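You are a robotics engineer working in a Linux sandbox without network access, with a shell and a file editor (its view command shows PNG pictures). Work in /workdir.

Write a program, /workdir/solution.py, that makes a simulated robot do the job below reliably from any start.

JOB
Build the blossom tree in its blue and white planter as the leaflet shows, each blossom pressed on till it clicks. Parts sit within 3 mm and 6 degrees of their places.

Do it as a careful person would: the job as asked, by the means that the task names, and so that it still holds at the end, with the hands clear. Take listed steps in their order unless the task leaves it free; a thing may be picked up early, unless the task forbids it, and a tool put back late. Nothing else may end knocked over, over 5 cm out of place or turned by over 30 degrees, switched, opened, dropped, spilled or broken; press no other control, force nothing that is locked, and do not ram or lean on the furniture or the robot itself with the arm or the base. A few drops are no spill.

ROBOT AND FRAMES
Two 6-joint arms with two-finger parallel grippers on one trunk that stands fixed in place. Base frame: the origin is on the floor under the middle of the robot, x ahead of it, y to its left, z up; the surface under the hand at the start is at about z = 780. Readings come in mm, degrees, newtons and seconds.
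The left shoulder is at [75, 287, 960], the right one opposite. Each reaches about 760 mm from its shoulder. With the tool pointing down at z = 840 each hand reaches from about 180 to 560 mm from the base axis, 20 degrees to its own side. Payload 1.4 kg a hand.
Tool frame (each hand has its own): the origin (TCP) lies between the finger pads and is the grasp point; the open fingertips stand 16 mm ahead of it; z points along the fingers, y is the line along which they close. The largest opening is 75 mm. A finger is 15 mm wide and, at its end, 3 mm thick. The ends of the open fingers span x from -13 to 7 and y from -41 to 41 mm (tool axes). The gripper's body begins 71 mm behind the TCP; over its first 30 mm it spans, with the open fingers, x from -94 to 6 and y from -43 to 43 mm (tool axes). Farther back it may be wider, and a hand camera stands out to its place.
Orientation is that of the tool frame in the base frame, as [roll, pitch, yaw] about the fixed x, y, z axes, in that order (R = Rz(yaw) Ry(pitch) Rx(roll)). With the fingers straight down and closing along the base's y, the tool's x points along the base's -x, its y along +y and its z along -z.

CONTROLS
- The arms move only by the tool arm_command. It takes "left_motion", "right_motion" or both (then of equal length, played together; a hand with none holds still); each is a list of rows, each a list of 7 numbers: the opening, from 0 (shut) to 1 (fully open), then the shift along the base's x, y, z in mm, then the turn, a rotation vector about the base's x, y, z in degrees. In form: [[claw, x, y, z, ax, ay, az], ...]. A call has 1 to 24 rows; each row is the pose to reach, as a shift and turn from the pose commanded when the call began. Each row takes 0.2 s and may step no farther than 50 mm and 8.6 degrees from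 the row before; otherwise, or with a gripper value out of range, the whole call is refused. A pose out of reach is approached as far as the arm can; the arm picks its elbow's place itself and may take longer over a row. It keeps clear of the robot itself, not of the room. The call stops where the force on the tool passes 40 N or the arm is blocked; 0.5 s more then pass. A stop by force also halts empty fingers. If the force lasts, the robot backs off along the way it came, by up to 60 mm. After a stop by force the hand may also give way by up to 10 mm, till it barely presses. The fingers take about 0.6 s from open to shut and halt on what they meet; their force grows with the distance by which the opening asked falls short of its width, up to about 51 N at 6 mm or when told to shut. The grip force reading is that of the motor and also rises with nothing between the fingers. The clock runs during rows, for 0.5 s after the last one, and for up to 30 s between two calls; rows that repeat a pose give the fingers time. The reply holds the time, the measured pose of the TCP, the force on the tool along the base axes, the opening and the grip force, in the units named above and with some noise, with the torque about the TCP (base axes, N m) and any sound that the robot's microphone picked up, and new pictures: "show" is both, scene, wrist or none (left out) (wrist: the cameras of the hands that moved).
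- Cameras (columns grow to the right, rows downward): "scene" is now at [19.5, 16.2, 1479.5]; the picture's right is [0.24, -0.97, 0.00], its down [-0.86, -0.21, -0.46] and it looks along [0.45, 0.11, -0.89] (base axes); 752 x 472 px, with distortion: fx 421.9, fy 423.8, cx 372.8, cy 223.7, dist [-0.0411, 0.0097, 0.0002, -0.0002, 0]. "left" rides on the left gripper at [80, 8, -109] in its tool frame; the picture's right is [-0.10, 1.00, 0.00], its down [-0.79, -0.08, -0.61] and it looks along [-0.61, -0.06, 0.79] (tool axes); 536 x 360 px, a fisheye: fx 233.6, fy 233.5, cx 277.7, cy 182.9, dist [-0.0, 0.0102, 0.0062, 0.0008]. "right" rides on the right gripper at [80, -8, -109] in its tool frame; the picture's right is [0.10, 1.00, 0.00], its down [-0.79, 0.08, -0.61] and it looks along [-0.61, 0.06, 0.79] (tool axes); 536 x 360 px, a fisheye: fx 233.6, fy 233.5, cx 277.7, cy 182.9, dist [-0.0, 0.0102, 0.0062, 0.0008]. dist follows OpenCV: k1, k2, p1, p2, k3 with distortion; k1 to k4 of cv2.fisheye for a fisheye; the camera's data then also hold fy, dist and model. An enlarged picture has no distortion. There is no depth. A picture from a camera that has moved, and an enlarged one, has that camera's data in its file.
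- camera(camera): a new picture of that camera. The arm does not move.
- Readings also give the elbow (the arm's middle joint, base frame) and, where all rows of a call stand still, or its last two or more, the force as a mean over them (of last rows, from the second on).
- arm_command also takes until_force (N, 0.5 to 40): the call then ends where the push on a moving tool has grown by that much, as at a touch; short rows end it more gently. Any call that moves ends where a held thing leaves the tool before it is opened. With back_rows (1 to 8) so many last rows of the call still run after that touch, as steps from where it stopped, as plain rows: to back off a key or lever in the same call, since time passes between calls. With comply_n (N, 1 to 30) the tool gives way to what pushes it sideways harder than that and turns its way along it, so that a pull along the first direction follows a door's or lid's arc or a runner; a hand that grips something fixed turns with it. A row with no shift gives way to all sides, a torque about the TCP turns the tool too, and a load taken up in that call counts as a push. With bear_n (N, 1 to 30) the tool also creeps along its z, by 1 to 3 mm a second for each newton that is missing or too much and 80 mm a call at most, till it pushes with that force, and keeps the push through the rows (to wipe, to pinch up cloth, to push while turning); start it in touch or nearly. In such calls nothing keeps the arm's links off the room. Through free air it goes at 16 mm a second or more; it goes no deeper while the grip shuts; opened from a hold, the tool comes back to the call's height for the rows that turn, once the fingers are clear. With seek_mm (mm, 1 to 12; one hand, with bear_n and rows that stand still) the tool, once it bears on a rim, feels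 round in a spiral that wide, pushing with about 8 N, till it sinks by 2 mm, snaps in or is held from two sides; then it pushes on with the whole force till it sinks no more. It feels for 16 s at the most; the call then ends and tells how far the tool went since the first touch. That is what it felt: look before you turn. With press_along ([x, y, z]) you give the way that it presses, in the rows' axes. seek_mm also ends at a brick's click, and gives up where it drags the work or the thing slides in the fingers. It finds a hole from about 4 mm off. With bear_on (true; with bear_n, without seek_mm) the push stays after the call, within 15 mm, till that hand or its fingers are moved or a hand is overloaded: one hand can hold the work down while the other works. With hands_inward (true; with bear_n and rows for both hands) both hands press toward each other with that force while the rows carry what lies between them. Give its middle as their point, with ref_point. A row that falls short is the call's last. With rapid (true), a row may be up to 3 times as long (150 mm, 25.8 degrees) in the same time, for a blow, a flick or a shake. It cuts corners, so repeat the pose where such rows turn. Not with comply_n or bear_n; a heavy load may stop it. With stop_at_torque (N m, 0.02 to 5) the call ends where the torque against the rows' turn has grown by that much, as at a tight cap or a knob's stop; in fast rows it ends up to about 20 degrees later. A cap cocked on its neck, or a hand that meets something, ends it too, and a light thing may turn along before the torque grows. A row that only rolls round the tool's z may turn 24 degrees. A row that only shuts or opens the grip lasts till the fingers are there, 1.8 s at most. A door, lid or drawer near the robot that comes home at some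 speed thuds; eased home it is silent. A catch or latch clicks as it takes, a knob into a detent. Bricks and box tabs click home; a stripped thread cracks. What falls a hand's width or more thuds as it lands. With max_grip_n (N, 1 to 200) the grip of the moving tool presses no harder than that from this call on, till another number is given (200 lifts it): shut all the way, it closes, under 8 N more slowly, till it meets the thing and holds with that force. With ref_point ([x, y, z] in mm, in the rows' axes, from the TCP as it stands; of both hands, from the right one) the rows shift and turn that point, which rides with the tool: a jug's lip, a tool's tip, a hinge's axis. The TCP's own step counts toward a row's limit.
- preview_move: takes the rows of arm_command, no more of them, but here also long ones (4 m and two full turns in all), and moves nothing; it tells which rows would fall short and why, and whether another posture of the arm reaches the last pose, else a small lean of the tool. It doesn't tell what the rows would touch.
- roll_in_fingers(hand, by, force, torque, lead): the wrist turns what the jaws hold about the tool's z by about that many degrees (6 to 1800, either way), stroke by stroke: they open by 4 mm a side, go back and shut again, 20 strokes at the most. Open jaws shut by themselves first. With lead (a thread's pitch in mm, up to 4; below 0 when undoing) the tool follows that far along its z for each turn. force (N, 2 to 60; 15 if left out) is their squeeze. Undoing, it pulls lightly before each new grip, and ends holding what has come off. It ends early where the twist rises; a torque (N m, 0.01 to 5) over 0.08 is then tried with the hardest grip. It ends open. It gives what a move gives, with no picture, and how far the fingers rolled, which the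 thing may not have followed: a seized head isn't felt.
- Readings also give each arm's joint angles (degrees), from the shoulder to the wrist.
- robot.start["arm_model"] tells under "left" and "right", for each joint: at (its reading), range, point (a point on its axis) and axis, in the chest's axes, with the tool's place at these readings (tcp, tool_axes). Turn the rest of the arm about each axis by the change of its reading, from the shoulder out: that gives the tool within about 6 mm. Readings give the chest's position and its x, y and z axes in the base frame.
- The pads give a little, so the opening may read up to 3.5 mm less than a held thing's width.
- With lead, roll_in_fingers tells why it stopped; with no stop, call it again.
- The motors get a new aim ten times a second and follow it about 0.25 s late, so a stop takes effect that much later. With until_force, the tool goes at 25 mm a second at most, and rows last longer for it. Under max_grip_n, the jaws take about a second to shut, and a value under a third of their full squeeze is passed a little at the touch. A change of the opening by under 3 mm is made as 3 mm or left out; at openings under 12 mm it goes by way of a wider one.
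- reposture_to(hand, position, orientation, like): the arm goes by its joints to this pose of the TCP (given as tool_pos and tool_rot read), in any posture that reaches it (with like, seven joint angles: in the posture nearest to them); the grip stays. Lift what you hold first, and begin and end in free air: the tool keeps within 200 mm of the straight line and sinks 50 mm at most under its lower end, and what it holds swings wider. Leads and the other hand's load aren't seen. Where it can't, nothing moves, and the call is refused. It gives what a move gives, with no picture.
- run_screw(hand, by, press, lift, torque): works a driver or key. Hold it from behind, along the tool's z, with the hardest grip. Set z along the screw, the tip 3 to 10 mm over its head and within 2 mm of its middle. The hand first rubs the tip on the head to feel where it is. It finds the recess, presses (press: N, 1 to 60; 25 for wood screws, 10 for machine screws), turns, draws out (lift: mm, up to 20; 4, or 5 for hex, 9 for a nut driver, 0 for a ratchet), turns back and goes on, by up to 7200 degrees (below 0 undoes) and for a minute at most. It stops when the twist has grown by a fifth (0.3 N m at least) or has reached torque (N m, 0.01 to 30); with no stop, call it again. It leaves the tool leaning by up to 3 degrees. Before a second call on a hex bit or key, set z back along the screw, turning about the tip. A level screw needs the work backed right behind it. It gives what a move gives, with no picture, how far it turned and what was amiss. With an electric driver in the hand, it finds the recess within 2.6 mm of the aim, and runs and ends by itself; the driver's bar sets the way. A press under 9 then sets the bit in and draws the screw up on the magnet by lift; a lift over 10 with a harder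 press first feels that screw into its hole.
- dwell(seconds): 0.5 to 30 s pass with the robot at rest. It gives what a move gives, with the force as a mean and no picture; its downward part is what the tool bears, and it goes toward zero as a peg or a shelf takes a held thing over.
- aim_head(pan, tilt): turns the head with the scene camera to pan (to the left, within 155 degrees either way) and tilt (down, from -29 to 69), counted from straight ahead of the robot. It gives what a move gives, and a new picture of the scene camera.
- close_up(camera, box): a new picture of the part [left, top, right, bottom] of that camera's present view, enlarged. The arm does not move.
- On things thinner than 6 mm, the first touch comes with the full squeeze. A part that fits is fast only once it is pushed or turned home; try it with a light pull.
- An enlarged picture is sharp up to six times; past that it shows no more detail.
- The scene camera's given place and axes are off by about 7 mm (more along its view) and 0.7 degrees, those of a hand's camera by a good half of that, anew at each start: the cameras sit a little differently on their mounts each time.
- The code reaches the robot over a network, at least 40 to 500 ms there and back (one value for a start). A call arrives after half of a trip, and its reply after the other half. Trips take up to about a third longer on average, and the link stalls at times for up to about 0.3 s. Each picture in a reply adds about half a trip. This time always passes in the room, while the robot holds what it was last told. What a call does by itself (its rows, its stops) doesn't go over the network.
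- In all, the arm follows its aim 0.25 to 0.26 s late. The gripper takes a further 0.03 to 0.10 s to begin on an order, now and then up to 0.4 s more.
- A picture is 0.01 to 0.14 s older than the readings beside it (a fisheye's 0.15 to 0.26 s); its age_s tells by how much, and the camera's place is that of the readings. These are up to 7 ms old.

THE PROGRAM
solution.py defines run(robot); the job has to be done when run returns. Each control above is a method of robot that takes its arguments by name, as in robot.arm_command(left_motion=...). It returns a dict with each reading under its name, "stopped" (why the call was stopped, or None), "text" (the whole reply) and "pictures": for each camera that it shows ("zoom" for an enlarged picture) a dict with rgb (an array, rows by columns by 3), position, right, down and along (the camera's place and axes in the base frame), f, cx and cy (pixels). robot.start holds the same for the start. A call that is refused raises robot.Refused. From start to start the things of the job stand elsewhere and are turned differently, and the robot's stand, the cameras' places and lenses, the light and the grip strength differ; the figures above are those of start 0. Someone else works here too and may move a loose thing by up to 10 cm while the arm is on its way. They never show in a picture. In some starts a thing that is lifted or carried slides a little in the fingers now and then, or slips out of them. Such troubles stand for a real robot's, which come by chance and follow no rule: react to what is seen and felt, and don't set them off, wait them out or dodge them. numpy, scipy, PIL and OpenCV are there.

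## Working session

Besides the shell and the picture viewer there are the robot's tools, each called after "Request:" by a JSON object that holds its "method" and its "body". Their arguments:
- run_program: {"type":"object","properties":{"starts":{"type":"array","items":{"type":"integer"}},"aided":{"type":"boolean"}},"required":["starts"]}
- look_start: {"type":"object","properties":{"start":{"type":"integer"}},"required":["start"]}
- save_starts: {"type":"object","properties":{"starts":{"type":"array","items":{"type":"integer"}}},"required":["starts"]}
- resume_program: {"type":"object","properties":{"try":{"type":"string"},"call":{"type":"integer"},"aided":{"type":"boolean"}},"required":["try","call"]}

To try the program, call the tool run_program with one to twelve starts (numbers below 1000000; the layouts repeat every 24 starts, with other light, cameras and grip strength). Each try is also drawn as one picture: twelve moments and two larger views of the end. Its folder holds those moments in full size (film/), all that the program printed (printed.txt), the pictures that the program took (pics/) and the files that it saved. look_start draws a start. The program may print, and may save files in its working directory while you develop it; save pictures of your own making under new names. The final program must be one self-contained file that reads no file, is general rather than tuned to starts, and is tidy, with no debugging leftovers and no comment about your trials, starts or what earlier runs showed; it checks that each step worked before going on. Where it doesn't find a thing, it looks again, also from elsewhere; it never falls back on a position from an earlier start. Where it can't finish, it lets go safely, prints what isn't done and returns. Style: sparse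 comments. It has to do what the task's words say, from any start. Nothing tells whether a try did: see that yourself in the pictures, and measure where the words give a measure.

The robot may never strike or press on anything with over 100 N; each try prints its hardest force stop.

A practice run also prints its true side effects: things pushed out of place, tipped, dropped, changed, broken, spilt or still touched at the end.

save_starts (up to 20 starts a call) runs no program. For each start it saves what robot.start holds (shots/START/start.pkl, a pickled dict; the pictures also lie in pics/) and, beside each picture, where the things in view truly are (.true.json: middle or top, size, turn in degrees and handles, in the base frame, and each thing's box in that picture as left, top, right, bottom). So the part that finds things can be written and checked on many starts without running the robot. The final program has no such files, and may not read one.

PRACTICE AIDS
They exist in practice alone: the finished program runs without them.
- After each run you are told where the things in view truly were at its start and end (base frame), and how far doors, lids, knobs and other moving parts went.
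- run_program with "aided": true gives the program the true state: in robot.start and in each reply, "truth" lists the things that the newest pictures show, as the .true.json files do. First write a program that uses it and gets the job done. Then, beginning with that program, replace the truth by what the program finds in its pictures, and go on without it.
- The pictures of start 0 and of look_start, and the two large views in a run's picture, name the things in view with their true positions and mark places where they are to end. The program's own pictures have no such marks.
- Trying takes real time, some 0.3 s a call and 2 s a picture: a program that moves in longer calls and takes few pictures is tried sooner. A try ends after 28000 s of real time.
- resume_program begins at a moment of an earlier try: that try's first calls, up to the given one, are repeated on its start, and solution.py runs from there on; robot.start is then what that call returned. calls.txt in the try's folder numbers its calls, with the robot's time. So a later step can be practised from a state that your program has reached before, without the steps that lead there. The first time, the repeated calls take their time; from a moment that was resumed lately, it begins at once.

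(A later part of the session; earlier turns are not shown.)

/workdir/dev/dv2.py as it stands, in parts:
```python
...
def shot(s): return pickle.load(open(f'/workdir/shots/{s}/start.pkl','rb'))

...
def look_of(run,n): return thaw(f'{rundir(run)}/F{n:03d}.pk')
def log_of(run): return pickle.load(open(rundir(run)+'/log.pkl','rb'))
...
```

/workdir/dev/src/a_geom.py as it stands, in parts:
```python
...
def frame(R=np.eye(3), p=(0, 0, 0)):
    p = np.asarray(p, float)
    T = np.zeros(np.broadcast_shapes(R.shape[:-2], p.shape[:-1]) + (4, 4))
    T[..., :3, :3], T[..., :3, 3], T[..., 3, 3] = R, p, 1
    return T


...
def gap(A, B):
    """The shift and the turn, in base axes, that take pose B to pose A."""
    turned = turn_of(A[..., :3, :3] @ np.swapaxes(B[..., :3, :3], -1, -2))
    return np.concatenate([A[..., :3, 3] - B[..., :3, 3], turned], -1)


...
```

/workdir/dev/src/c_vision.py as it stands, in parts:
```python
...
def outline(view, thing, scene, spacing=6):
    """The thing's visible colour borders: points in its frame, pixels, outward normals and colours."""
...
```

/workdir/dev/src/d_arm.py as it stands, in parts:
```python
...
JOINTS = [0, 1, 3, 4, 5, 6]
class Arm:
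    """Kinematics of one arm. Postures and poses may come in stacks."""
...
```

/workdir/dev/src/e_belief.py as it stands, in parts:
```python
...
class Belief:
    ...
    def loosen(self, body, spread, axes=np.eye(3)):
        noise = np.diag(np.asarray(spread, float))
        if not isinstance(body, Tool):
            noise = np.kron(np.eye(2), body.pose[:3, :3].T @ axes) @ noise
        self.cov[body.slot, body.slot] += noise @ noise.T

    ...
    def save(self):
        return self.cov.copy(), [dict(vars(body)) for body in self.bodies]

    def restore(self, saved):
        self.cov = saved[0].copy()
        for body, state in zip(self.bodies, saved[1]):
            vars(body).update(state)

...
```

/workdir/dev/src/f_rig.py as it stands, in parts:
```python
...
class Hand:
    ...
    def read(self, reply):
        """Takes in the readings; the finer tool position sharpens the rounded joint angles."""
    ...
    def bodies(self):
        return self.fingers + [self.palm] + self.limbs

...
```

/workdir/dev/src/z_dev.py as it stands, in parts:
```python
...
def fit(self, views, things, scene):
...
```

```bash
cd /workdir/dev; cat > ov.py <<'E'
import sys,glob,numpy as np,cv2
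from PIL import Image
r=sys.argv[1].split(':')
run=sorted(glob.glob(f'/workdir/runs/{int(r[0]):03d}_'+('start'+r[1] if r[1:] else '*')))[0]; cols=int(sys.argv[2]); sc=float(sys.argv[3])
fs=[]
for a in sys.argv[4:]:
    if a[0]=='p': fs+=sorted(glob.glob(f'{run}/pics/{int(a[1:]):03d}_*.png'))
    elif a[0]=='f': fs+=[sorted(glob.glob(f'{run}/film/*'))[int(a[1:])]]
    else:
        n,*i=a.split('_'); fs+=sorted(glob.glob(f'{run}/L{int(n):03d}_{i[0] if i else "*"}.jpg'))
ims=[np.array(Image.open(f).convert('RGB')) for f in fs]
if os:=__import__('os').environ.get('SQ'): ims=[i[:,(i.shape[1]-min(536,i.shape[1]))//2:][:,:536] for i in ims]
ims=[cv2.resize(i,None,fx=sc,fy=sc,interpolation=cv2.INTER_AREA) for i in ims]
h=max(i.shape[0] for i in ims);w=max(i.shape[1] for i in ims)
ims=[np.pad(i,((0,h-i.shape[0]),(0,w-i.shape[1]),(0,0))) for i in ims]
while len(ims)%cols: ims.append(ims[0]*0)
Image.fromarray(np.vstack([np.hstack(ims[i:i+cols]) for i in range(0,len(ims),cols)])).save('/workdir/dev/m.png')
E
sed -i "s|def rundir(n): .*|def rundir(n):\n    r=str(n).split(':'); return sorted(glob.glob(f'/workdir/runs/{int(r[0]):03d}_'+('start'+r[1] if r[1:] else '*')))[0]|" dv2.py
grep -E '^\[(1[3-9][0-9]|20[0-9]|21[0-2])\] look' /workdir/runs/028_start2/dev.txt | cut -c1-200
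```

```text
[131] look65 0.2s planter:0.00(1.0,0.1) envelope:0.99(0.2,0.3) short branch:0.95(0.1,0.1) finger:0.00 finger:0.47
[133] look66 0.2s envelope:1.00(0.2,0.1) short branch:0.97(0.1,0.1) finger:0.00 finger:0.00
[136] look67 0.1s envelope:0.97(0.8,0.3) short branch:0.96(0.0,0.1)
[138] look68 0.0s envelope:0.99(1.2,1.9)
[140] look69 0.2s planter:0.92(0.3,0.1) moss plate:0.71(0.0,0.1) trunk:0.78(0.3,0.2) blossom:0.95(0.0,0.2) envelope:0.99(0.2,0.6)
[142] look70 0.2s planter:0.86(0.1,0.0) moss plate:0.59(0.1,0.2) trunk:0.79(0.2,0.1) blossom:0.92(0.0,0.0) envelope:0.97(0.2,0.5)
[144] look71 0.2s planter:0.74(0.2,0.0) moss plate:0.53(0.1,0.1) trunk:0.78(0.2,0.1) blossom:1.00(0.0,0.1) envelope:0.91(0.3,0.3)
[144] look72 0.2s planter:0.74(0.6,0.1) moss plate:0.56(0.1,0.1) trunk:0.80(0.2,0.1) blossom:1.00(0.0,0.1) envelope:0.92(0.4,1.6)
[144] look73 0.2s planter:0.74(0.7,0.2) moss plate:0.56(0.1,0.1) trunk:0.82(0.2,0.1) blossom:1.00(0.0,0.1) envelope:0.89(0.7,1.3)
[144] look74 0.2s planter:0.73(0.7,0.2) moss plate:0.57(0.1,0.1) trunk:0.80(0.2,0.1) blossom:1.00(0.1,0.1) envelope:0.99(6.4,4.1)
[144] look75 0.2s planter:0.74(0.6,0.2) moss plate:0.58(0.1,0.1) trunk:0.80(0.2,0.1) blossom:1.00(0.1,0.1) envelope:0.92(4.1,5.6)
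[144] look76 0.2s planter:0.72(0.6,0.2) moss plate:0.51(0.1,0.1) trunk:0.81(0.2,0.1) blossom:1.00(0.0,0.1) envelope:0.57(1.8,5.0)
[144] look77 0.2s planter:0.75(0.7,0.2) moss plate:0.55(0.1,0.1) trunk:0.81(0.2,0.1) blossom:1.00(0.1,0.1) envelope:0.74(4.4,6.3)
[144] look78 0.3s planter:0.64(0.7,0.1) moss plate:0.00(0.1,0.0) trunk:0.81(0.2,0.1) blossom:1.00(0.1,0.1) envelope:0.52(1.3,3.1)
[144] look79 0.2s planter:0.79(0.7,0.2) moss plate:0.56(0.1,0.1) trunk:0.82(0.2,0.1) blossom:1.00(0.1,0.1) envelope:0.69(3.1,2.7)
[146] look80 0.2s planter:0.94(0.1,0.1) moss plate:0.70(0.1,0.1) trunk:0.85(0.1,0.0) blossom:0.81(0.0,0.1) envelope:0.97(0.3,0.2)
[149] look81 0.2s planter:0.95(0.1,0.0) moss plate:0.72(0.1,0.1) trunk:0.78(0.1,0.0) blossom:0.94(0.0,0.1) envelope:0.97(0.2,0.2)
[152] look82 0.2s planter:0.95(0.0,0.0) moss plate:0.72(0.1,0.1) trunk:0.86(0.1,0.0) blossom:0.94(0.0,0.1) envelope:0.97(0.0,0.1)
[154] look83 0.2s planter:0.94(0.3,0.0) moss plate:0.76(0.1,0.0) trunk:0.84(0.1,0.0) blossom:1.00(0.0,0.1) envelope:0.98(0.3,0.0)
[156] look84 0.2s planter:0.94(0.4,0.0) moss plate:0.67(0.1,0.0) trunk:0.82(0.0,0.1) blossom:1.00(0.0,0.1) envelope:1.00(0.3,0.5)
[158] look85 0.2s planter:0.95(0.0,0.0) moss plate:0.73(0.0,0.0) trunk:0.77(0.1,0.1) blossom:1.00(0.0,0.0) envelope:0.98(0.1,0.3)
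[160] look86 0.2s planter:0.93(0.5,0.0) moss plate:0.77(0.1,0.0) trunk:0.90(0.1,0.1) blossom:0.79(0.0,0.1) envelope:0.98(0.1,0.4)
[162] look87 0.2s planter:0.94(0.4,0.0) moss plate:0.70(0.1,0.0) trunk:0.88(0.0,0.0) blossom:0.94(0.0,0.0) envelope:0.97(1.0,2.6)
[164] look88 0.2s planter:0.90(0.2,0.0) moss plate:0.70(0.0,0.0) trunk:0.92(0.1,0.1) blossom:1.00(0.0,0.0) envelope:0.96(0.6,0.9)
[167] look89 0.2s planter:0.87(0.1,0.0) moss plate:0.73(0.1,0.0) trunk:0.82(0.1,0.1) blossom:0.93(0.0,0.1) envelope:0.98(0.3,0.4)
[169] look90 0.2s planter:0.77(0.4,0.0) moss plate:0.73(0.1,0.1) trunk:0.86(0.1,0.1) blossom:0.91(0.0,0.0) envelope:0.99(0.6,0.8)
[169] look91 0.2s planter:0.77(0.8,0.1) moss plate:0.74(0.1,0.1) trunk:0.89(0.1,0.1) blossom:1.00(0.0,0.1) envelope:1.00(1.8,3.2)
[169] look92 0.2s planter:0.77(0.9,0.1) moss plate:0.73(0.1,0.1) trunk:0.87(0.1,0.1) blossom:0.91(0.0,0.0) envelope:1.00(2.6,5.1)
[172] look93 0.2s planter:0.65(0.3,0.1) moss plate:0.78(0.1,0.2) trunk:0.70(0.2,0.1) envelope:1.00(0.3,0.4)
[172] look94 0.2s planter:0.68(0.3,0.2) moss plate:0.79(0.0,0.1) trunk:0.73(0.1,0.1) envelope:1.00(1.0,2.4)
[172] look95 0.2s planter:0.66(0.7,0.2) moss plate:0.78(0.1,0.1) trunk:0.68(0.2,0.1) envelope:0.98(1.8,4.1)
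[172] look96 0.2s planter:0.68(0.4,0.2) moss plate:0.78(0.0,0.1) trunk:0.73(0.1,0.1) envelope:0.97(4.8,2.5)
[172] look97 0.2s planter:0.68(0.4,0.2) moss plate:0.79(0.0,0.1) trunk:0.75(0.1,0.1) envelope:0.98(4.7,1.6)
[172] look98 0.2s planter:0.66(0.4,0.2) moss plate:0.73(0.1,0.1) trunk:0.73(0.2,0.1) envelope:0.72(1.0,2.2)
[172] look99 0.2s planter:0.68(0.4,0.2) moss plate:0.80(0.0,0.1) trunk:0.73(0.1,0.1) envelope:0.77(4.5,4.7)
[172] look100 0.2s planter:0.65(0.4,0.2) moss plate:0.69(0.0,0.1) trunk:0.73(0.2,0.1) envelope:0.67(2.4,3.6)
[172] look101 0.2s planter:0.64(0.4,0.1) moss plate:0.77(0.1,0.1) trunk:0.73(0.2,0.1) envelope:0.40(1.5,2.9)
[176] look102 0.2s planter:0.63(0.6,0.1) moss plate:0.83(0.1,0.1) trunk:0.78(0.2,0.1) blossom:0.00(0.0,0.0) envelope:0.98(0.3,0.7)
[176] look103 0.2s planter:0.62(0.9,0.1) moss plate:0.84(0.1,0.2) trunk:0.78(0.2,0.1) blossom:0.00(0.0,0.0) envelope:0.98(0.8,1.9)
[176] look104 0.2s planter:0.62(0.8,0.2) moss plate:0.84(0.1,0.1) trunk:0.78(0.2,0.1) blossom:0.00(0.0,0.0) envelope:1.00(1.2,2.4)
[176] look105 0.2s planter:0.61(0.8,0.2) moss plate:0.82(0.1,0.1) trunk:0.76(0.2,0.1) blossom:0.00(0.0,0.0) envelope:0.95(3.9,7.1)
[176] look106 0.2s planter:0.61(0.8,0.2) moss plate:0.84(0.1,0.1) trunk:0.78(0.2,0.1) blossom:0.00(0.0,0.0) envelope:1.00(4.3,1.5)
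[176] look107 0.2s planter:0.62(0.8,0.2) moss plate:0.82(0.1,0.1) trunk:0.74(0.2,0.1) blossom:0.00(0.0,0.0) envelope:0.74(2.7,3.4)
[176] look108 0.2s planter:0.62(0.8,0.3) moss plate:0.81(0.1,0.1) trunk:0.74(0.2,0.1) blossom:0.00(0.1,0.0) envelope:0.78(2.9,5.8)
[176] look109 0.2s planter:0.61(0.9,0.2) moss plate:0.77(0.1,0.1) trunk:0.74(0.2,0.1) blossom:0.00(0.1,0.0) envelope:0.69(2.4,3.2)
[176] look110 0.2s planter:0.58(0.8,0.2) moss plate:0.81(0.1,0.1) trunk:0.78(0.2,0.1) blossom:0.00(0.1,0.0) envelope:0.44(2.5,4.8)
[179] look111 0.5s planter:0.67(0.4,0.1) moss plate:0.80(0.4,0.3) trunk:0.83(0.1,0.4) blossom:0.93(0.4,0.0) blossom:0.82(0.2,0.1) envelope:0.98(1.2,1.5) finger:0.45 finger:0.00
[181] look112 0.4s planter:0.57(0.1,0.2) moss plate:0.85(0.3,0.1) trunk:0.82(0.1,0.2) blossom:1.00(0.1,0.1) blossom:0.90(0.1,0.1) envelope:0.98(0.4,1.1) finger:0.40 finger:0.00
[183] look113 0.3s planter:0.44(0.1,0.1) moss plate:0.75(0.1,0.1) trunk:0.89(0.1,0.3) envelope:1.00(0.5,0.7) finger:0.00 finger:0.00
[186] look114 0.2s planter:0.44(0.1,0.0) moss plate:0.82(0.1,0.1) trunk:0.89(0.2,0.1) envelope:0.90(0.9,0.8)
[188] look115 0.2s planter:0.80(0.1,0.1) moss plate:0.83(0.0,0.2) trunk:0.89(0.1,0.2) envelope:0.82(0.5,0.8)
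[188] look116 0.2s planter:0.80(0.1,0.1) moss plate:0.82(0.0,0.2) trunk:0.89(0.1,0.2) envelope:0.82(0.5,0.9)
[188] look117 0.2s planter:0.79(0.1,0.1) moss plate:0.82(0.0,0.2) trunk:0.89(0.1,0.2) envelope:0.82(0.6,0.9)
[190] look118 0.2s planter:0.76(0.5,0.1) moss plate:0.79(0.1,0.1) trunk:0.75(0.3,0.2) blossom:1.00(0.1,0.0) envelope:0.99(0.4,0.6)
[190] look119 0.2s planter:0.76(0.9,0.1) moss plate:0.77(0.1,0.1) trunk:0.72(0.2,0.2) blossom:1.00(0.0,0.0) envelope:0.99(0.4,0.6)
[190] look120 0.2s planter:0.77(1.0,0.1) moss plate:0.76(0.1,0.0) trunk:0.72(0.3,0.2) blossom:1.00(0.0,0.0) envelope:0.99(0.5,0.9)
[192] look121 0.2s planter:0.72(0.2,0.0) moss plate:0.60(0.1,0.1) trunk:0.83(0.3,0.1) blossom:1.00(0.0,0.0) envelope:0.91(0.1,0.1)
[192] look122 0.2s planter:0.72(0.2,0.2) moss plate:0.60(0.0,0.1) trunk:0.87(0.2,0.2) blossom:1.00(0.0,0.0) envelope:0.91(0.2,0.3)
[192] look123 0.2s planter:0.71(0.6,0.2) moss plate:0.59(0.1,0.0) trunk:0.84(0.3,0.1) blossom:1.00(0.0,0.1) envelope:0.92(0.3,0.5)
[192] look124 0.2s planter:0.71(0.5,0.2) moss plate:0.58(0.1,0.0) trunk:0.82(0.3,0.1) blossom:1.00(0.0,0.0) envelope:0.83(8.5,7.9)
[192] look125 0.2s planter:0.72(0.5,0.1) moss plate:0.59(0.1,0.1) trunk:0.83(0.3,0.1) blossom:1.00(0.0,0.0) envelope:0.88(3.4,1.8)
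[192] look126 0.2s planter:0.62(0.5,0.1) moss plate:0.40(0.1,0.1) trunk:0.82(0.3,0.1) blossom:1.00(0.0,0.0) envelope:0.44(2.4,1.1)
[192] look127 0.2s planter:0.73(0.5,0.1) moss plate:0.62(0.1,0.1) trunk:0.81(0.3,0.1) blossom:1.00(0.1,0.0) envelope:0.71(3.2,1.9)
[192] look128 0.3s planter:0.62(0.4,0.1) moss plate:0.41(0.1,0.1) trunk:0.82(0.2,0.1) blossom:1.00(0.0,0.0) envelope:0.00(0.0,0.0)
[192] look129 0.2s planter:0.78(0.5,0.2) moss plate:0.58(0.1,0.1) trunk:0.79(0.3,0.1) blossom:1.00(0.0,0.0) envelope:0.51(2.0,5.2)
[194] look130 0.2s planter:0.63(0.1,0.1) moss plate:0.48(0.1,0.1) trunk:0.87(0.2,0.2) blossom:1.00(0.0,0.0) envelope:0.94(0.2,0.3)
[194] look131 0.2s planter:0.62(0.7,0.2) moss plate:0.49(0.0,0.1) trunk:0.88(0.2,0.2) blossom:1.00(0.0,0.0) envelope:0.97(0.3,0.6)
[194] look132 0.2s planter:0.63(0.9,0.3) moss plate:0.53(0.0,0.1) trunk:0.89(0.2,0.2) blossom:1.00(0.0,0.0) envelope:0.94(0.3,0.8)
[194] look133 0.2s planter:0.59(1.0,0.2) moss plate:0.45(0.1,0.1) trunk:0.88(0.1,0.1) blossom:1.00(0.0,0.0) envelope:0.98(8.5,8.4)
[194] look134 0.2s planter:0.53(1.1,0.2) moss plate:0.54(0.1,0.1) trunk:0.90(0.2,0.2) blossom:1.00(0.0,0.0) envelope:0.95(6.0,3.1)
[194] look135 0.2s planter:0.59(0.6,0.2) moss plate:0.43(0.1,0.1) trunk:0.88(0.1,0.2) blossom:1.00(0.0,0.0) envelope:0.45(2.6,5.8)
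[194] look136 0.2s planter:0.57(1.0,0.2) moss plate:0.49(0.1,0.1) trunk:0.90(0.1,0.2) blossom:1.00(0.1,0.0) envelope:0.73(5.3,2.6)
[194] look137 0.3s planter:0.49(1.5,0.2) moss plate:0.00(0.0,0.0) trunk:0.89(0.1,0.2) blossom:1.00(0.0,0.0) envelope:0.52(1.7,3.6)
[194] look138 0.2s planter:0.57(1.2,0.2) moss plate:0.58(0.1,0.1) trunk:0.89(0.1,0.2) blossom:1.00(0.0,0.0) envelope:0.64(1.1,4.7)
[196] look139 0.2s planter:0.48(0.6,0.2) moss plate:0.66(0.1,0.1) trunk:0.85(0.2,0.1) blossom:1.00(0.0,0.0) envelope:0.97(0.3,0.4)
[196] look140 0.2s planter:0.46(0.7,0.4) moss plate:0.67(0.0,0.1) trunk:0.84(0.1,0.1) blossom:1.00(0.0,0.0) envelope:0.96(0.8,1.2)
[196] look141 0.2s planter:0.53(0.9,0.3) moss plate:0.67(0.0,0.1) trunk:0.87(0.1,0.1) blossom:1.00(0.0,0.0) envelope:0.96(1.1,2.0)
[196] look142 0.2s planter:0.47(0.9,0.3) moss plate:0.70(0.1,0.1) trunk:0.83(0.2,0.2) blossom:1.00(0.0,0.0) envelope:0.99(6.6,6.2)
[196] look143 0.2s planter:0.44(0.7,0.4) moss plate:0.72(0.0,0.1) trunk:0.83(0.1,0.1) blossom:1.00(0.0,0.0) envelope:1.00(4.7,2.6)
[196] look144 0.2s planter:0.46(0.9,0.3) moss plate:0.67(0.1,0.1) trunk:0.83(0.2,0.1) blossom:1.00(0.0,0.0) envelope:0.58(2.1,5.5)
[196] look145 0.2s planter:0.44(0.8,0.3) moss plate:0.71(0.1,0.1) trunk:0.83(0.2,0.1) blossom:1.00(0.1,0.0) envelope:0.75(4.7,2.4)
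[196] look146 0.2s planter:0.43(0.8,0.4) moss plate:0.44(0.0,0.1) trunk:0.84(0.1,0.1) blossom:1.00(0.0,0.0) envelope:0.46(1.6,3.7)
[196] look147 0.2s planter:0.56(0.3,0.5) moss plate:0.67(0.0,0.1) trunk:0.87(0.1,0.0) blossom:1.00(0.0,0.0) envelope:0.62(1.6,4.0)
[203] look148 0.1s planter:0.96(0.8,0.3) moss plate:0.85(0.2,0.5) trunk:0.73(0.2,0.5)
[206] look149 0.2s planter:0.66(0.7,0.3) moss plate:0.77(0.1,0.2) trunk:0.76(0.3,0.1) blossom:0.00(0.3,0.0) envelope:1.00(0.1,0.3)
[206] look150 0.2s planter:0.66(2.2,0.4) moss plate:0.76(0.1,0.2) trunk:0.78(0.2,0.1) blossom:0.00(0.1,0.0) envelope:1.00(0.2,0.5)
[206] look151 0.2s planter:0.66(3.4,0.6) moss plate:0.74(0.1,0.2) trunk:0.78(0.2,0.1) blossom:0.00(0.1,0.0) envelope:1.00(0.2,0.6)
[206] look152 0.2s planter:0.66(2.6,0.5) moss plate:0.76(0.1,0.1) trunk:0.77(0.2,0.1) blossom:0.00(0.1,0.0) envelope:0.97(7.5,6.2)
[206] look153 0.2s planter:0.66(2.5,0.5) moss plate:0.74(0.1,0.1) trunk:0.78(0.2,0.1) blossom:0.00(0.1,0.0) envelope:0.97(6.6,6.3)
[206] look154 0.2s planter:0.66(2.6,0.5) moss plate:0.74(0.1,0.1) trunk:0.77(0.2,0.1) blossom:0.00(0.1,0.0) envelope:0.48(2.0,5.1)
[206] look155 0.2s planter:0.66(2.5,0.5) moss plate:0.74(0.1,0.1) trunk:0.77(0.2,0.1) blossom:0.00(0.1,0.0) envelope:0.72(2.9,4.4)
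[206] look156 0.3s planter:0.67(2.1,0.5) moss plate:0.73(0.1,0.1) trunk:0.77(0.2,0.1) blossom:0.00(0.1,0.0) envelope:0.00(0.0,0.0)
[206] look157 0.2s planter:0.66(2.5,0.5) moss plate:0.75(0.1,0.1) trunk:0.72(0.2,0.1) blossom:0.00(0.1,0.0) envelope:0.51(2.4,7.1)
[208] look158 0.2s planter:0.75(0.1,0.0) moss plate:0.68(0.1,0.1) trunk:0.82(0.2,0.2) blossom:1.00(0.1,0.0) envelope:0.91(0.1,0.0)
[208] look159 0.2s planter:0.71(0.4,0.2) moss plate:0.66(0.1,0.1) trunk:0.83(0.2,0.2) blossom:1.00(0.2,0.0) envelope:0.91(0.3,0.3)
[208] look160 0.2s planter:0.73(0.5,0.1) moss plate:0.67(0.0,0.1) trunk:0.83(0.2,0.2) blossom:1.00(0.2,0.0) envelope:0.92(0.4,0.6)
[208] look161 0.2s planter:0.69(0.3,0.1) moss plate:0.69(0.1,0.1) trunk:0.83(0.2,0.2) blossom:1.00(0.2,0.1) envelope:0.85(8.2,8.4)
[208] look162 0.2s planter:0.69(0.3,0.1) moss plate:0.69(0.1,0.1) trunk:0.83(0.2,0.2) blossom:1.00(0.2,0.1) envelope:0.86(4.5,5.7)
[208] look163 0.2s planter:0.63(0.4,0.1) moss plate:0.49(0.0,0.1) trunk:0.82(0.3,0.2) blossom:1.00(0.2,0.0) envelope:0.53(4.1,6.5)
[208] look164 0.2s planter:0.71(0.4,0.2) moss plate:0.74(0.1,0.1) trunk:0.81(0.2,0.2) blossom:1.00(0.2,0.1) envelope:0.63(3.2,1.6)
[208] look165 0.2s planter:0.61(0.4,0.1) moss plate:0.49(0.1,0.1) trunk:0.83(0.2,0.2) blossom:1.00(0.2,0.0) envelope:0.41(1.6,4.4)
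[208] look166 0.2s planter:0.80(0.5,0.1) moss plate:0.69(0.0,0.1) trunk:0.78(0.2,0.2) blossom:1.00(0.2,0.1) envelope:0.50(1.3,4.7)
[210] look167 0.2s planter:0.45(0.0,0.1) moss plate:0.58(0.1,0.0) trunk:0.87(0.1,0.1) blossom:1.00(0.0,0.1) envelope:0.93(0.2,0.3)
[210] look168 0.2s planter:0.61(0.4,0.3) moss plate:0.53(0.0,0.0) trunk:0.91(0.2,0.1) blossom:1.00(0.0,0.1) envelope:0.98(0.5,0.9)
[210] look169 0.2s planter:0.65(0.7,0.3) moss plate:0.56(0.0,0.1) trunk:0.87(0.2,0.2) blossom:1.00(0.0,0.1) envelope:0.99(0.5,1.1)
[210] look170 0.2s planter:0.63(0.4,0.3) moss plate:0.54(0.0,0.1) trunk:0.90(0.2,0.1) blossom:1.00(0.0,0.1) envelope:0.90(8.6,7.7)
[210] look171 0.2s planter:0.64(0.5,0.3) moss plate:0.62(0.0,0.1) trunk:0.90(0.2,0.1) blossom:1.00(0.0,0.1) envelope:0.95(6.4,3.6)
[210] look172 0.2s planter:0.62(0.5,0.3) moss plate:0.50(0.0,0.1) trunk:0.89(0.2,0.1) blossom:1.00(0.0,0.1) envelope:0.55(1.9,5.2)
[210] look173 0.2s planter:0.66(0.5,0.3) moss plate:0.63(0.0,0.0) trunk:0.90(0.2,0.1) blossom:1.00(0.1,0.1) envelope:0.85(5.0,2.7)
[210] look174 0.3s planter:0.54(0.2,0.3) moss plate:0.00(0.1,0.0) trunk:0.90(0.2,0.1) blossom:1.00(0.0,0.1) envelope:0.51(1.2,3.3)
[210] look175 0.2s planter:0.70(0.6,0.4) moss plate:0.64(0.0,0.0) trunk:0.90(0.2,0.2) blossom:1.00(0.0,0.1) envelope:0.60(1.6,4.8)
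[212] look176 0.2s planter:0.52(0.2,0.1) moss plate:0.64(0.1,0.1) trunk:0.87(0.2,0.1) blossom:1.00(0.0,0.0) envelope:0.98(0.2,0.4)
[212] look177 0.2s planter:0.48(0.5,0.4) moss plate:0.64(0.1,0.1) trunk:0.84(0.1,0.1) blossom:1.00(0.0,0.0) envelope:0.98(0.4,0.7)
[212] look178 0.2s planter:0.50(0.5,0.4) moss plate:0.62(0.1,0.1) trunk:0.85(0.1,0.1) blossom:1.00(0.0,0.0) envelope:0.98(0.4,0.9)
[212] look179 0.2s planter:0.48(0.5,0.4) moss plate:0.62(0.1,0.1) trunk:0.83(0.1,0.1) blossom:1.00(0.0,0.0) envelope:0.96(8.9,7.8)
[212] look180 0.2s planter:0.48(0.4,0.4) moss plate:0.66(0.1,0.1) trunk:0.84(0.1,0.1) blossom:1.00(0.0,0.0) envelope:0.96(5.2,3.5)
[212] look181 0.2s planter:0.42(0.3,0.3) moss plate:0.56(0.1,0.1) trunk:0.87(0.1,0.1) blossom:1.00(0.0,0.0) envelope:0.60(2.3,7.2)
[212] look182 0.2s planter:0.43(0.2,0.3) moss plate:0.68(0.1,0.1) trunk:0.85(0.1,0.1) blossom:1.00(0.0,0.0) envelope:0.82(8.1,7.0)
[212] look183 0.3s planter:0.41(0.5,0.1) moss plate:0.00(0.0,0.0) trunk:0.83(0.1,0.1) blossom:1.00(0.0,0.0) envelope:0.52(1.7,4.6)
[212] look184 0.2s planter:0.53(0.6,0.3) moss plate:0.58(0.1,0.1) trunk:0.83(0.1,0.1) blossom:1.00(0.0,0.0) envelope:0.64(1.4,6.1)
```

```bash
cd /workdir/dev; python3 ov.py 28:2 3 1 82_0 102_0 111_0 113_0 139_0 176_0
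```

```text
(no output)
```

View /workdir/dev/m.png

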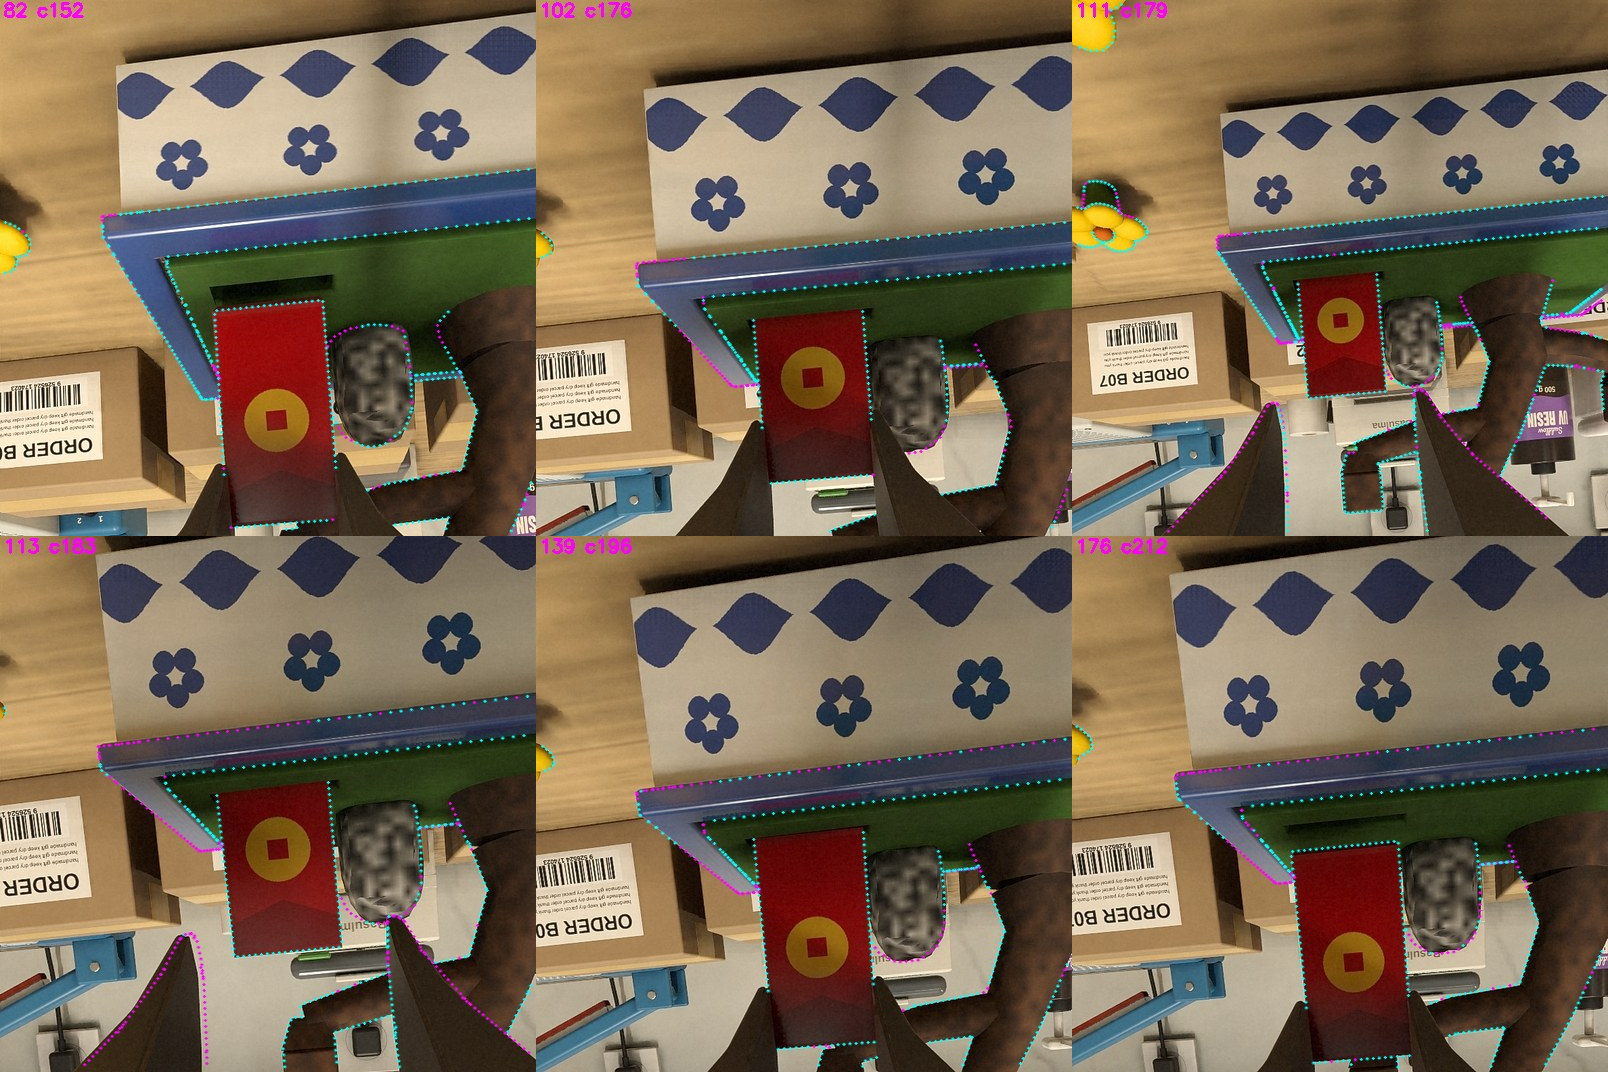

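```bash
cd /workdir/dev; grep -E 'finger' /workdir/runs/028_start2/dev.txt | sed -E 's/^(\[[0-9]+\] look[0-9]+).*(finger:[0-9.]+ finger:[0-9.]+).*/\1 \2/' | head -12; cat > y1.py <<'E'
from dv2 import *
for n in (1,2,3,20,40,60,65,70,82,90,102,111,113,139,176):
    b,views,things,scene=look_of('28:2',n)
    tool=b.bodies[0]; cam=b.bodies[1]
    sd=np.sqrt(np.diag(b.cov))
    print(n,'q',tool.read.round(0),'fix',tool.errors[:6],'slack',tool.errors[6:],'cam',gap(cam.local,cam.nominal))
b,views,things,scene=look_of('28:2',113)
s=b.save()
for name,fn in (('plain',lambda:0),('tool',lambda:b.loosen(b.bodies[0],[0]*6+[2]*6)),('cam',lambda:b.loosen(b.bodies[1],[4,4,4,1,1,1])),('both',lambda:(b.loosen(b.bodies[1],[4,4,4,1,1,1]),b.loosen(b.bodies[0],[0]*6+[2]*6)))):
    b.restore(s); fn(); r=b.fit(views,things,scene); r=b.fit(views,things,scene)
    print(name,{t.name:round(v,2) for t,v in r.items()},b.bodies[0].offset,gap(b.bodies[1].local,b.bodies[1].nominal))
E
python3 y1.py
```

```text
[20] look21 finger:0.54 finger:0.91
[22] look22 finger:0.00 finger:0.77
[59] look46 finger:0.71 finger:0.91
[64] look47 finger:0.66 finger:0.90
[67] look48 finger:0.81 finger:0.83
[126] look64 finger:0.91 finger:0.88
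[131] look65 finger:0.00 finger:0.47
[133] look66 finger:0.00 finger:0.00
[179] look111 finger:0.45 finger:0.00
[181] look112 finger:0.40 finger:0.00
[183] look113 finger:0.00 finger:0.00
1 q [-20. -21. 100.  50.  90.  -0.] fix [0. 0. 0. 0. 0. 0.] slack [0. 0. 0. 0. 0. 0.] cam [0. 0. 0. 0. 0. 0.]
2 q [-20. -21. 100.  50.  90.  -0.] fix [0. 0. 0. 0. 0. 0.] slack [0. 0. 0. 0. 0. 0.] cam [0. 0. 0. 0. 0. 0.]
3 q [-20. -21. 100.  50.  90.  -0.] fix [0. 0. 0. 0. 0. 0.] slack [0. 0. 0. 0. 0. 0.] cam [0. 0. 0. 0. 0. 0.]
20 q [-20. -21. 100.  50.  90.  -0.] fix [0. 0. 0. 0. 0. 0.] slack [0. 0. 0. 0. 0. 0.] cam [0. 0. 0. 0. 0. 0.]
40 q [41. 37. 82. 42. 94.  7.] fix [-1.34 -0.56  1.47 -1.28 -0.51  0.79] slack [-0.11  0.06 -0.12  0.04 -0.23 -0.05] cam [-1.88 -0.16 -3.08 -0.1  -0.29 -0.13]
60 q [ 40.  22.  81.  51.  87. -27.] fix [-1.41 -0.3   1.02 -1.29 -0.72  1.16] slack [ 0.23 -0.38  0.24  0.14  0.16  0.17] cam [-1.64 -0.07 -3.93 -0.19 -0.2  -0.01]
65 q [ 25. -36. 159.   4. 110.  14.] fix [-1.39 -0.38  1.07 -1.3  -0.69  1.22] slack [ 0.14 -0.05  0.01  0.04  0.07  0.02] cam [-1.75  0.05 -3.89 -0.15 -0.18  0.04]
70 q [ 58.  21. 110.  12. 133.  39.] fix [-1.36 -0.4   0.95 -1.26 -0.83  1.43] slack [-0.04 -0.01 -0.09  0.03 -0.29 -0.25] cam [-2.19 -0.09 -3.57 -0.21 -0.06  0.03]
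82 q [ 55.  22. 105.  20. 126.  41.] fix [-1.38 -0.4   0.95 -1.25 -0.83  1.43] slack [-0.04  0.06 -0.06 -0.   -0.1  -0.19] cam [-2.15 -0.06 -3.57 -0.2  -0.08  0.04]
90 q [ 57.  23. 108.  16. 130.  41.] fix [-1.41 -0.39  0.94 -1.23 -0.86  1.41] slack [-0.14  0.11 -0.12 -0.02 -0.09 -0.23] cam [-2.16 -0.08 -3.53 -0.2  -0.08  0.03]
102 q [ 57.  24. 111.  10. 132.  41.] fix [-1.42 -0.37  0.92 -1.23 -0.88  1.41] slack [-0.13  0.21 -0.14 -0.1  -0.15 -0.19] cam [-2.15 -0.08 -3.52 -0.2  -0.08  0.03]
111 q [ 61.  19. 112.  17. 134.  45.] fix [-1.42 -0.37  0.91 -1.22 -0.88  1.41] slack [-0.13  0.16 -0.16 -0.08 -0.15 -0.16] cam [-2.15 -0.08 -3.52 -0.2  -0.08  0.03]
113 q [ 62.  19. 119.   3. 137.  39.] fix [-1.41 -0.4   0.96 -1.24 -0.86  1.47] slack [-0.09 -0.   -0.02  0.03 -0.14 -0.06] cam [-2.19 -0.04 -3.55 -0.19 -0.07  0.07]
139 q [ 60.  20. 119.  -2. 138.  36.] fix [-1.42 -0.39  0.94 -1.23 -0.88  1.47] slack [-0.    0.15 -0.18 -0.02 -0.09 -0.12] cam [-2.16 -0.04 -3.54 -0.19 -0.08  0.07]
176 q [ 61.  19. 121.  -5. 139.  35.] fix [-1.45 -0.41  0.95 -1.24 -0.81  1.47] slack [ 0.02  0.29 -0.07 -0.35  0.01 -0.22] cam [-2.05  0.12 -3.48 -0.12 -0.13  0.09]
plain {'planter': 0.44, 'moss plate': 0.73, 'trunk': 0.91, 'envelope': 1.0, 'finger': 0.0} [-1.4  -0.38  0.96 -1.28 -0.89  1.37] [-2.17 -0.04 -3.55 -0.19 -0.07  0.07]
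tool {'planter': 0.0, 'moss plate': 0.76, 'trunk': 0.91, 'envelope': 1.0, 'finger': 0.0} [-1.34 -0.39  1.2  -1.74 -0.75  1.24] [-2.19 -0.04 -3.55 -0.19 -0.07  0.07]
cam {'planter': 0.0, 'moss plate': 0.77, 'trunk': 0.92, 'envelope': 1.0, 'finger': 0.0} [-1.49 -0.4   0.93 -1.2  -0.99  1.4 ] [-1.21 -0.09 -3.33 -0.13 -0.36  0.12]
both {'planter': 0.0, 'moss plate': 0.75, 'trunk': 0.74, 'envelope': 1.0, 'finger': 0.47} [-0.39 -1.76  0.96 -0.59  0.87  1.  ] [ 3.12  0.79  3.02  0.08  1.23 -0.31]
```

```bash
cd /workdir/dev; python3 ov.py 28:2 3 1 1_0 22_0 64_0 65_0 66_0 112_0; python3 - <<'E'
from dv2 import *
L=log_of('28:2')
for e in L:
    if e['n'] in (1,2,3,4,20,21,22,124,125,126,129,130,131,132,133,134,135,177,178,179,180,181,182,183) and 'left_gripper_width' in e: print(e['n'],e['call'],e['left_gripper_width'],e['kw'].get('left_motion',[[None]])[-1][0], e['left_grasp_force'])
E
```

```text
1 arm_command 74.9 0.9987 0.1
2 reposture_to 74.9 None 0.2
4 arm_command 74.9 None 0.1
21 arm_command 42.2 0.56 0.0
129 arm_command 44.5 0.5867 0.1
130 arm_command 44.5 0.5867 0.1
132 arm_command 44.5 0.5867 0.1
134 arm_command 44.5 0.5867 0.1
135 arm_command 27.4 0.0 30.3
177 arm_command 41.0 0.552 0.1
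178 arm_command 41.0 0.552 0.0
180 arm_command 44.1 0.5867 0.0
182 arm_command 44.1 0.5867 0.1
```

View /workdir/dev/m.png

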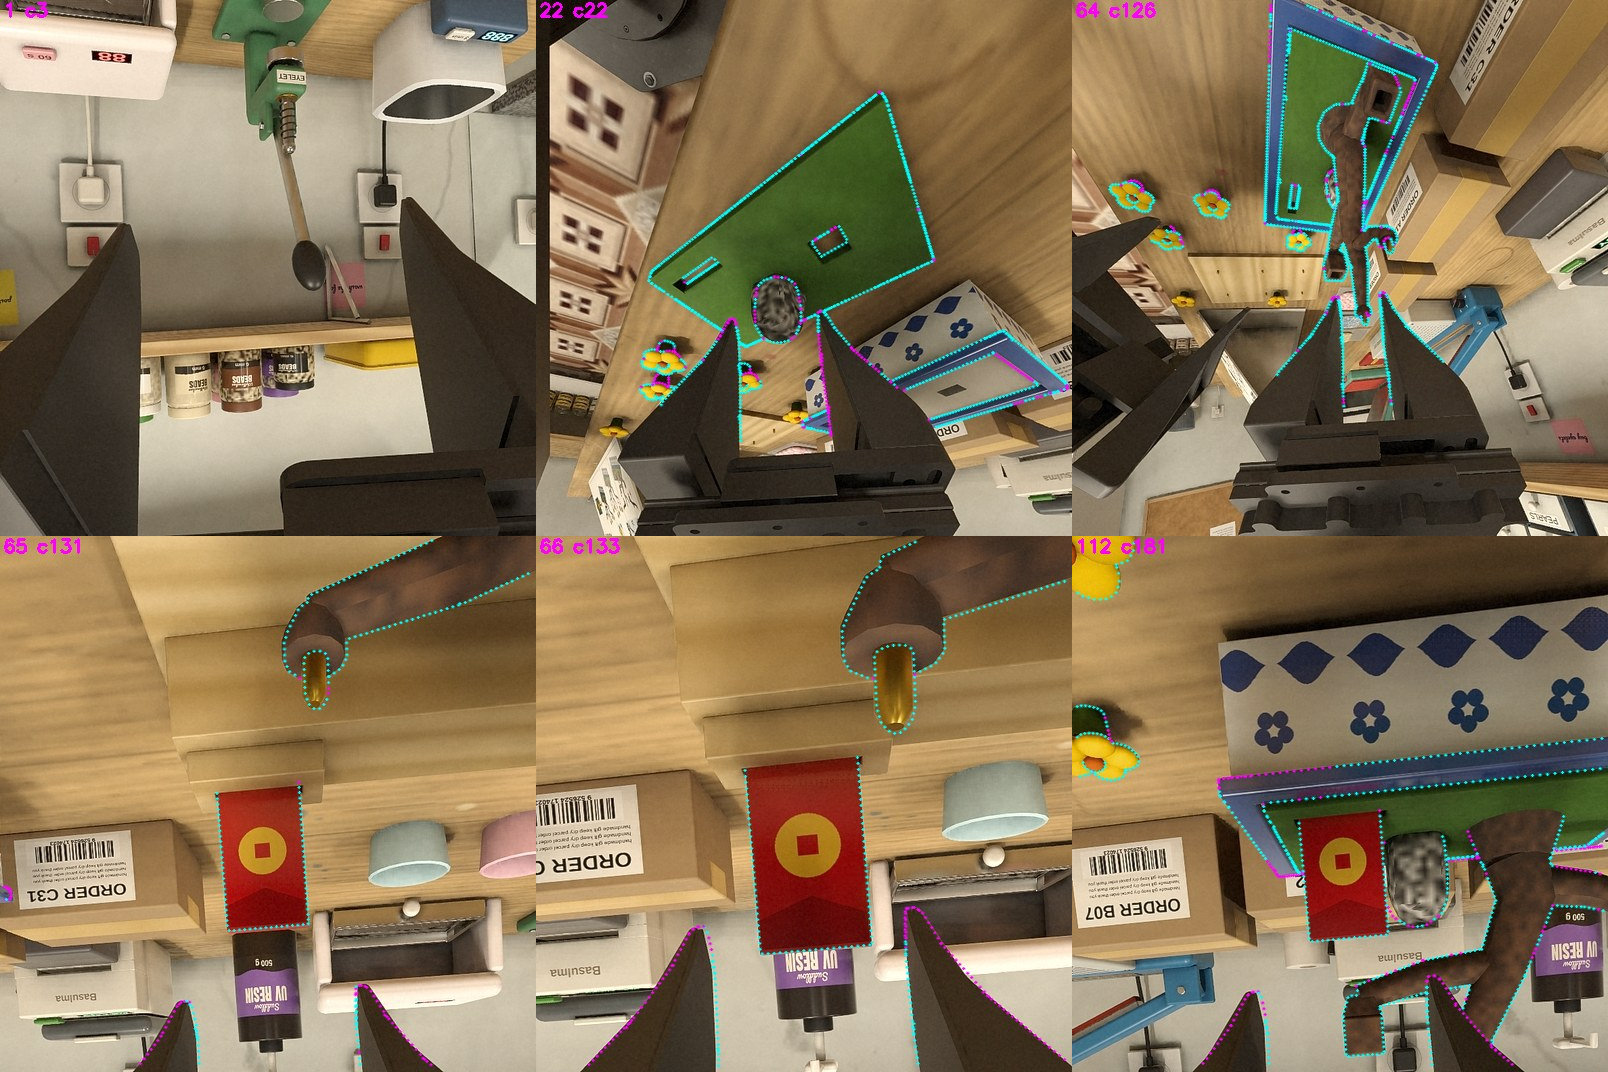

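```bash
cd /workdir/dev; cat > y1.py <<'E'
from dv2 import *
for n in (1,2,21,22,46,47,48,64,65,66,70,82,90,102,111,112,113,139,176):
    b,views,things,scene=look_of('28:2',n)
    v=views[0]
    print(n,v.parent.name,v.local[:3,3],[len(outline(v,t,scene)[0]) for t in things if t.name=='finger'],[len(outline(v,t,[])[0]) for t in things if t.name=='finger'])
L=log_of('28:2'); st=shot(2); arm=Arm(st,'left')
for e in L:
    if 'left_tool_pos' in e and (e['n'] in (1,2,21,129,130,132,177,178,180,182)):
        q=np.array(e['left_joint angles'])
        T=frame(Rotation.from_euler('xyz',e['left_tool_rot'],degrees=True).as_matrix(),e['left_tool_pos'])
        print(e['n'],q,gap(T,arm.tool(q[JOINTS])))
E
python3 y1.py; grep -E 'look[12] ' /workdir/runs/028_start*/dev.txt
```

```text
1 left [ 0.08 -0.09 -0.14] [0, 0] [94, 92]
2 right [-0.25  0.1   0.48] [0, 0] [91, 93]
21 left [ 0.42  0.26 -0.04] [55, 50] [62, 57]
22 left [0.05 0.08 0.15] [53, 49] [60, 56]
46 left [ 0.5  -0.08  0.1 ] [45, 45] [52, 51]
47 left [0.36 0.05 0.17] [61, 55] [69, 63]
48 left [0.41 0.12 0.44] [58, 50] [66, 58]
64 left [0.2  0.06 0.4 ] [53, 44] [60, 51]
65 left [-0.03 -0.06 -0.01] [45, 32] [45, 32]
66 left [0.07 0.23 0.16] [82, 68] [82, 68]
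70 left [0.18 0.14 0.19] [] []
82 left [ 0.   -0.21  0.12] [] []
90 left [ 0.18  0.12 -0.3 ] [] []
102 left [ 0.03  0.02 -0.08] [] []
111 left [-0.08 -0.04  0.28] [69, 64] [69, 64]
112 left [ 0.02  0.09 -0.11] [50, 36] [50, 36]
113 left [-0.41  0.26  0.01] [79, 65] [79, 65]
139 left [0.03 0.23 0.09] [] []
176 left [-0.17 -0.03 -0.17] [] []
1 [-19.9 -20.7   0.  100.2  49.8  90.    0. ] [ 0.19  0.08 -0.21  0.    0.    0.01]
2 [-19.8 -20.7   0.  100.2  49.8  90.    0. ] [ 0.    0.4  -0.11  0.    0.    0.11]
21 [ 52.4  14.4   0.  123.4  22.5  90.3  -0.6] [ 0.25  0.03  0.14 -0.09 -0.05 -0.06]
129 [ 24.9 -35.9   0.  159.1   4.4 110.3  13.7] [-0.09 -0.07 -0.08 -0.06 -0.02 -0.01]
130 [ 25.1 -35.9   0.  159.1   4.3 110.2  13.7] [-0.28  0.14 -0.31  0.04  0.04  0.07]
132 [ 22.3 -21.1   0.  160.4 -11.3 107.3  11.1] [ 0.03  0.28  0.05  0.05 -0.05 -0.03]
177 [ 57.5  23.5   0.  111.4   9.8 131.6  40.9] [ 0.14  0.27 -0.46  0.05  0.03  0.02]
178 [ 61.1  18.8   0.  112.2  16.7 133.5  44.8] [ 0.33  0.19  0.47 -0.06 -0.09  0.01]
180 [ 67.   14.    0.  119.2  11.9 140.8  46.1] [ 0.1  -0.09  0.31 -0.07  0.03 -0.03]
182 [ 61.6  19.3   0.  119.    2.8 137.1  39.4] [ 0.22  0.25  0.2  -0.12  0.01  0.02]
/workdir/runs/028_start1/dev.txt:[3] look1 0.1s finger:1.00 finger:0.00
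/workdir/runs/028_start1/dev.txt:[6] look2 0.0s finger:0.62 finger:0.63
/workdir/runs/028_start2/dev.txt:[3] look1 0.0s 
/workdir/runs/028_start2/dev.txt:[6] look2 0.0s 
```

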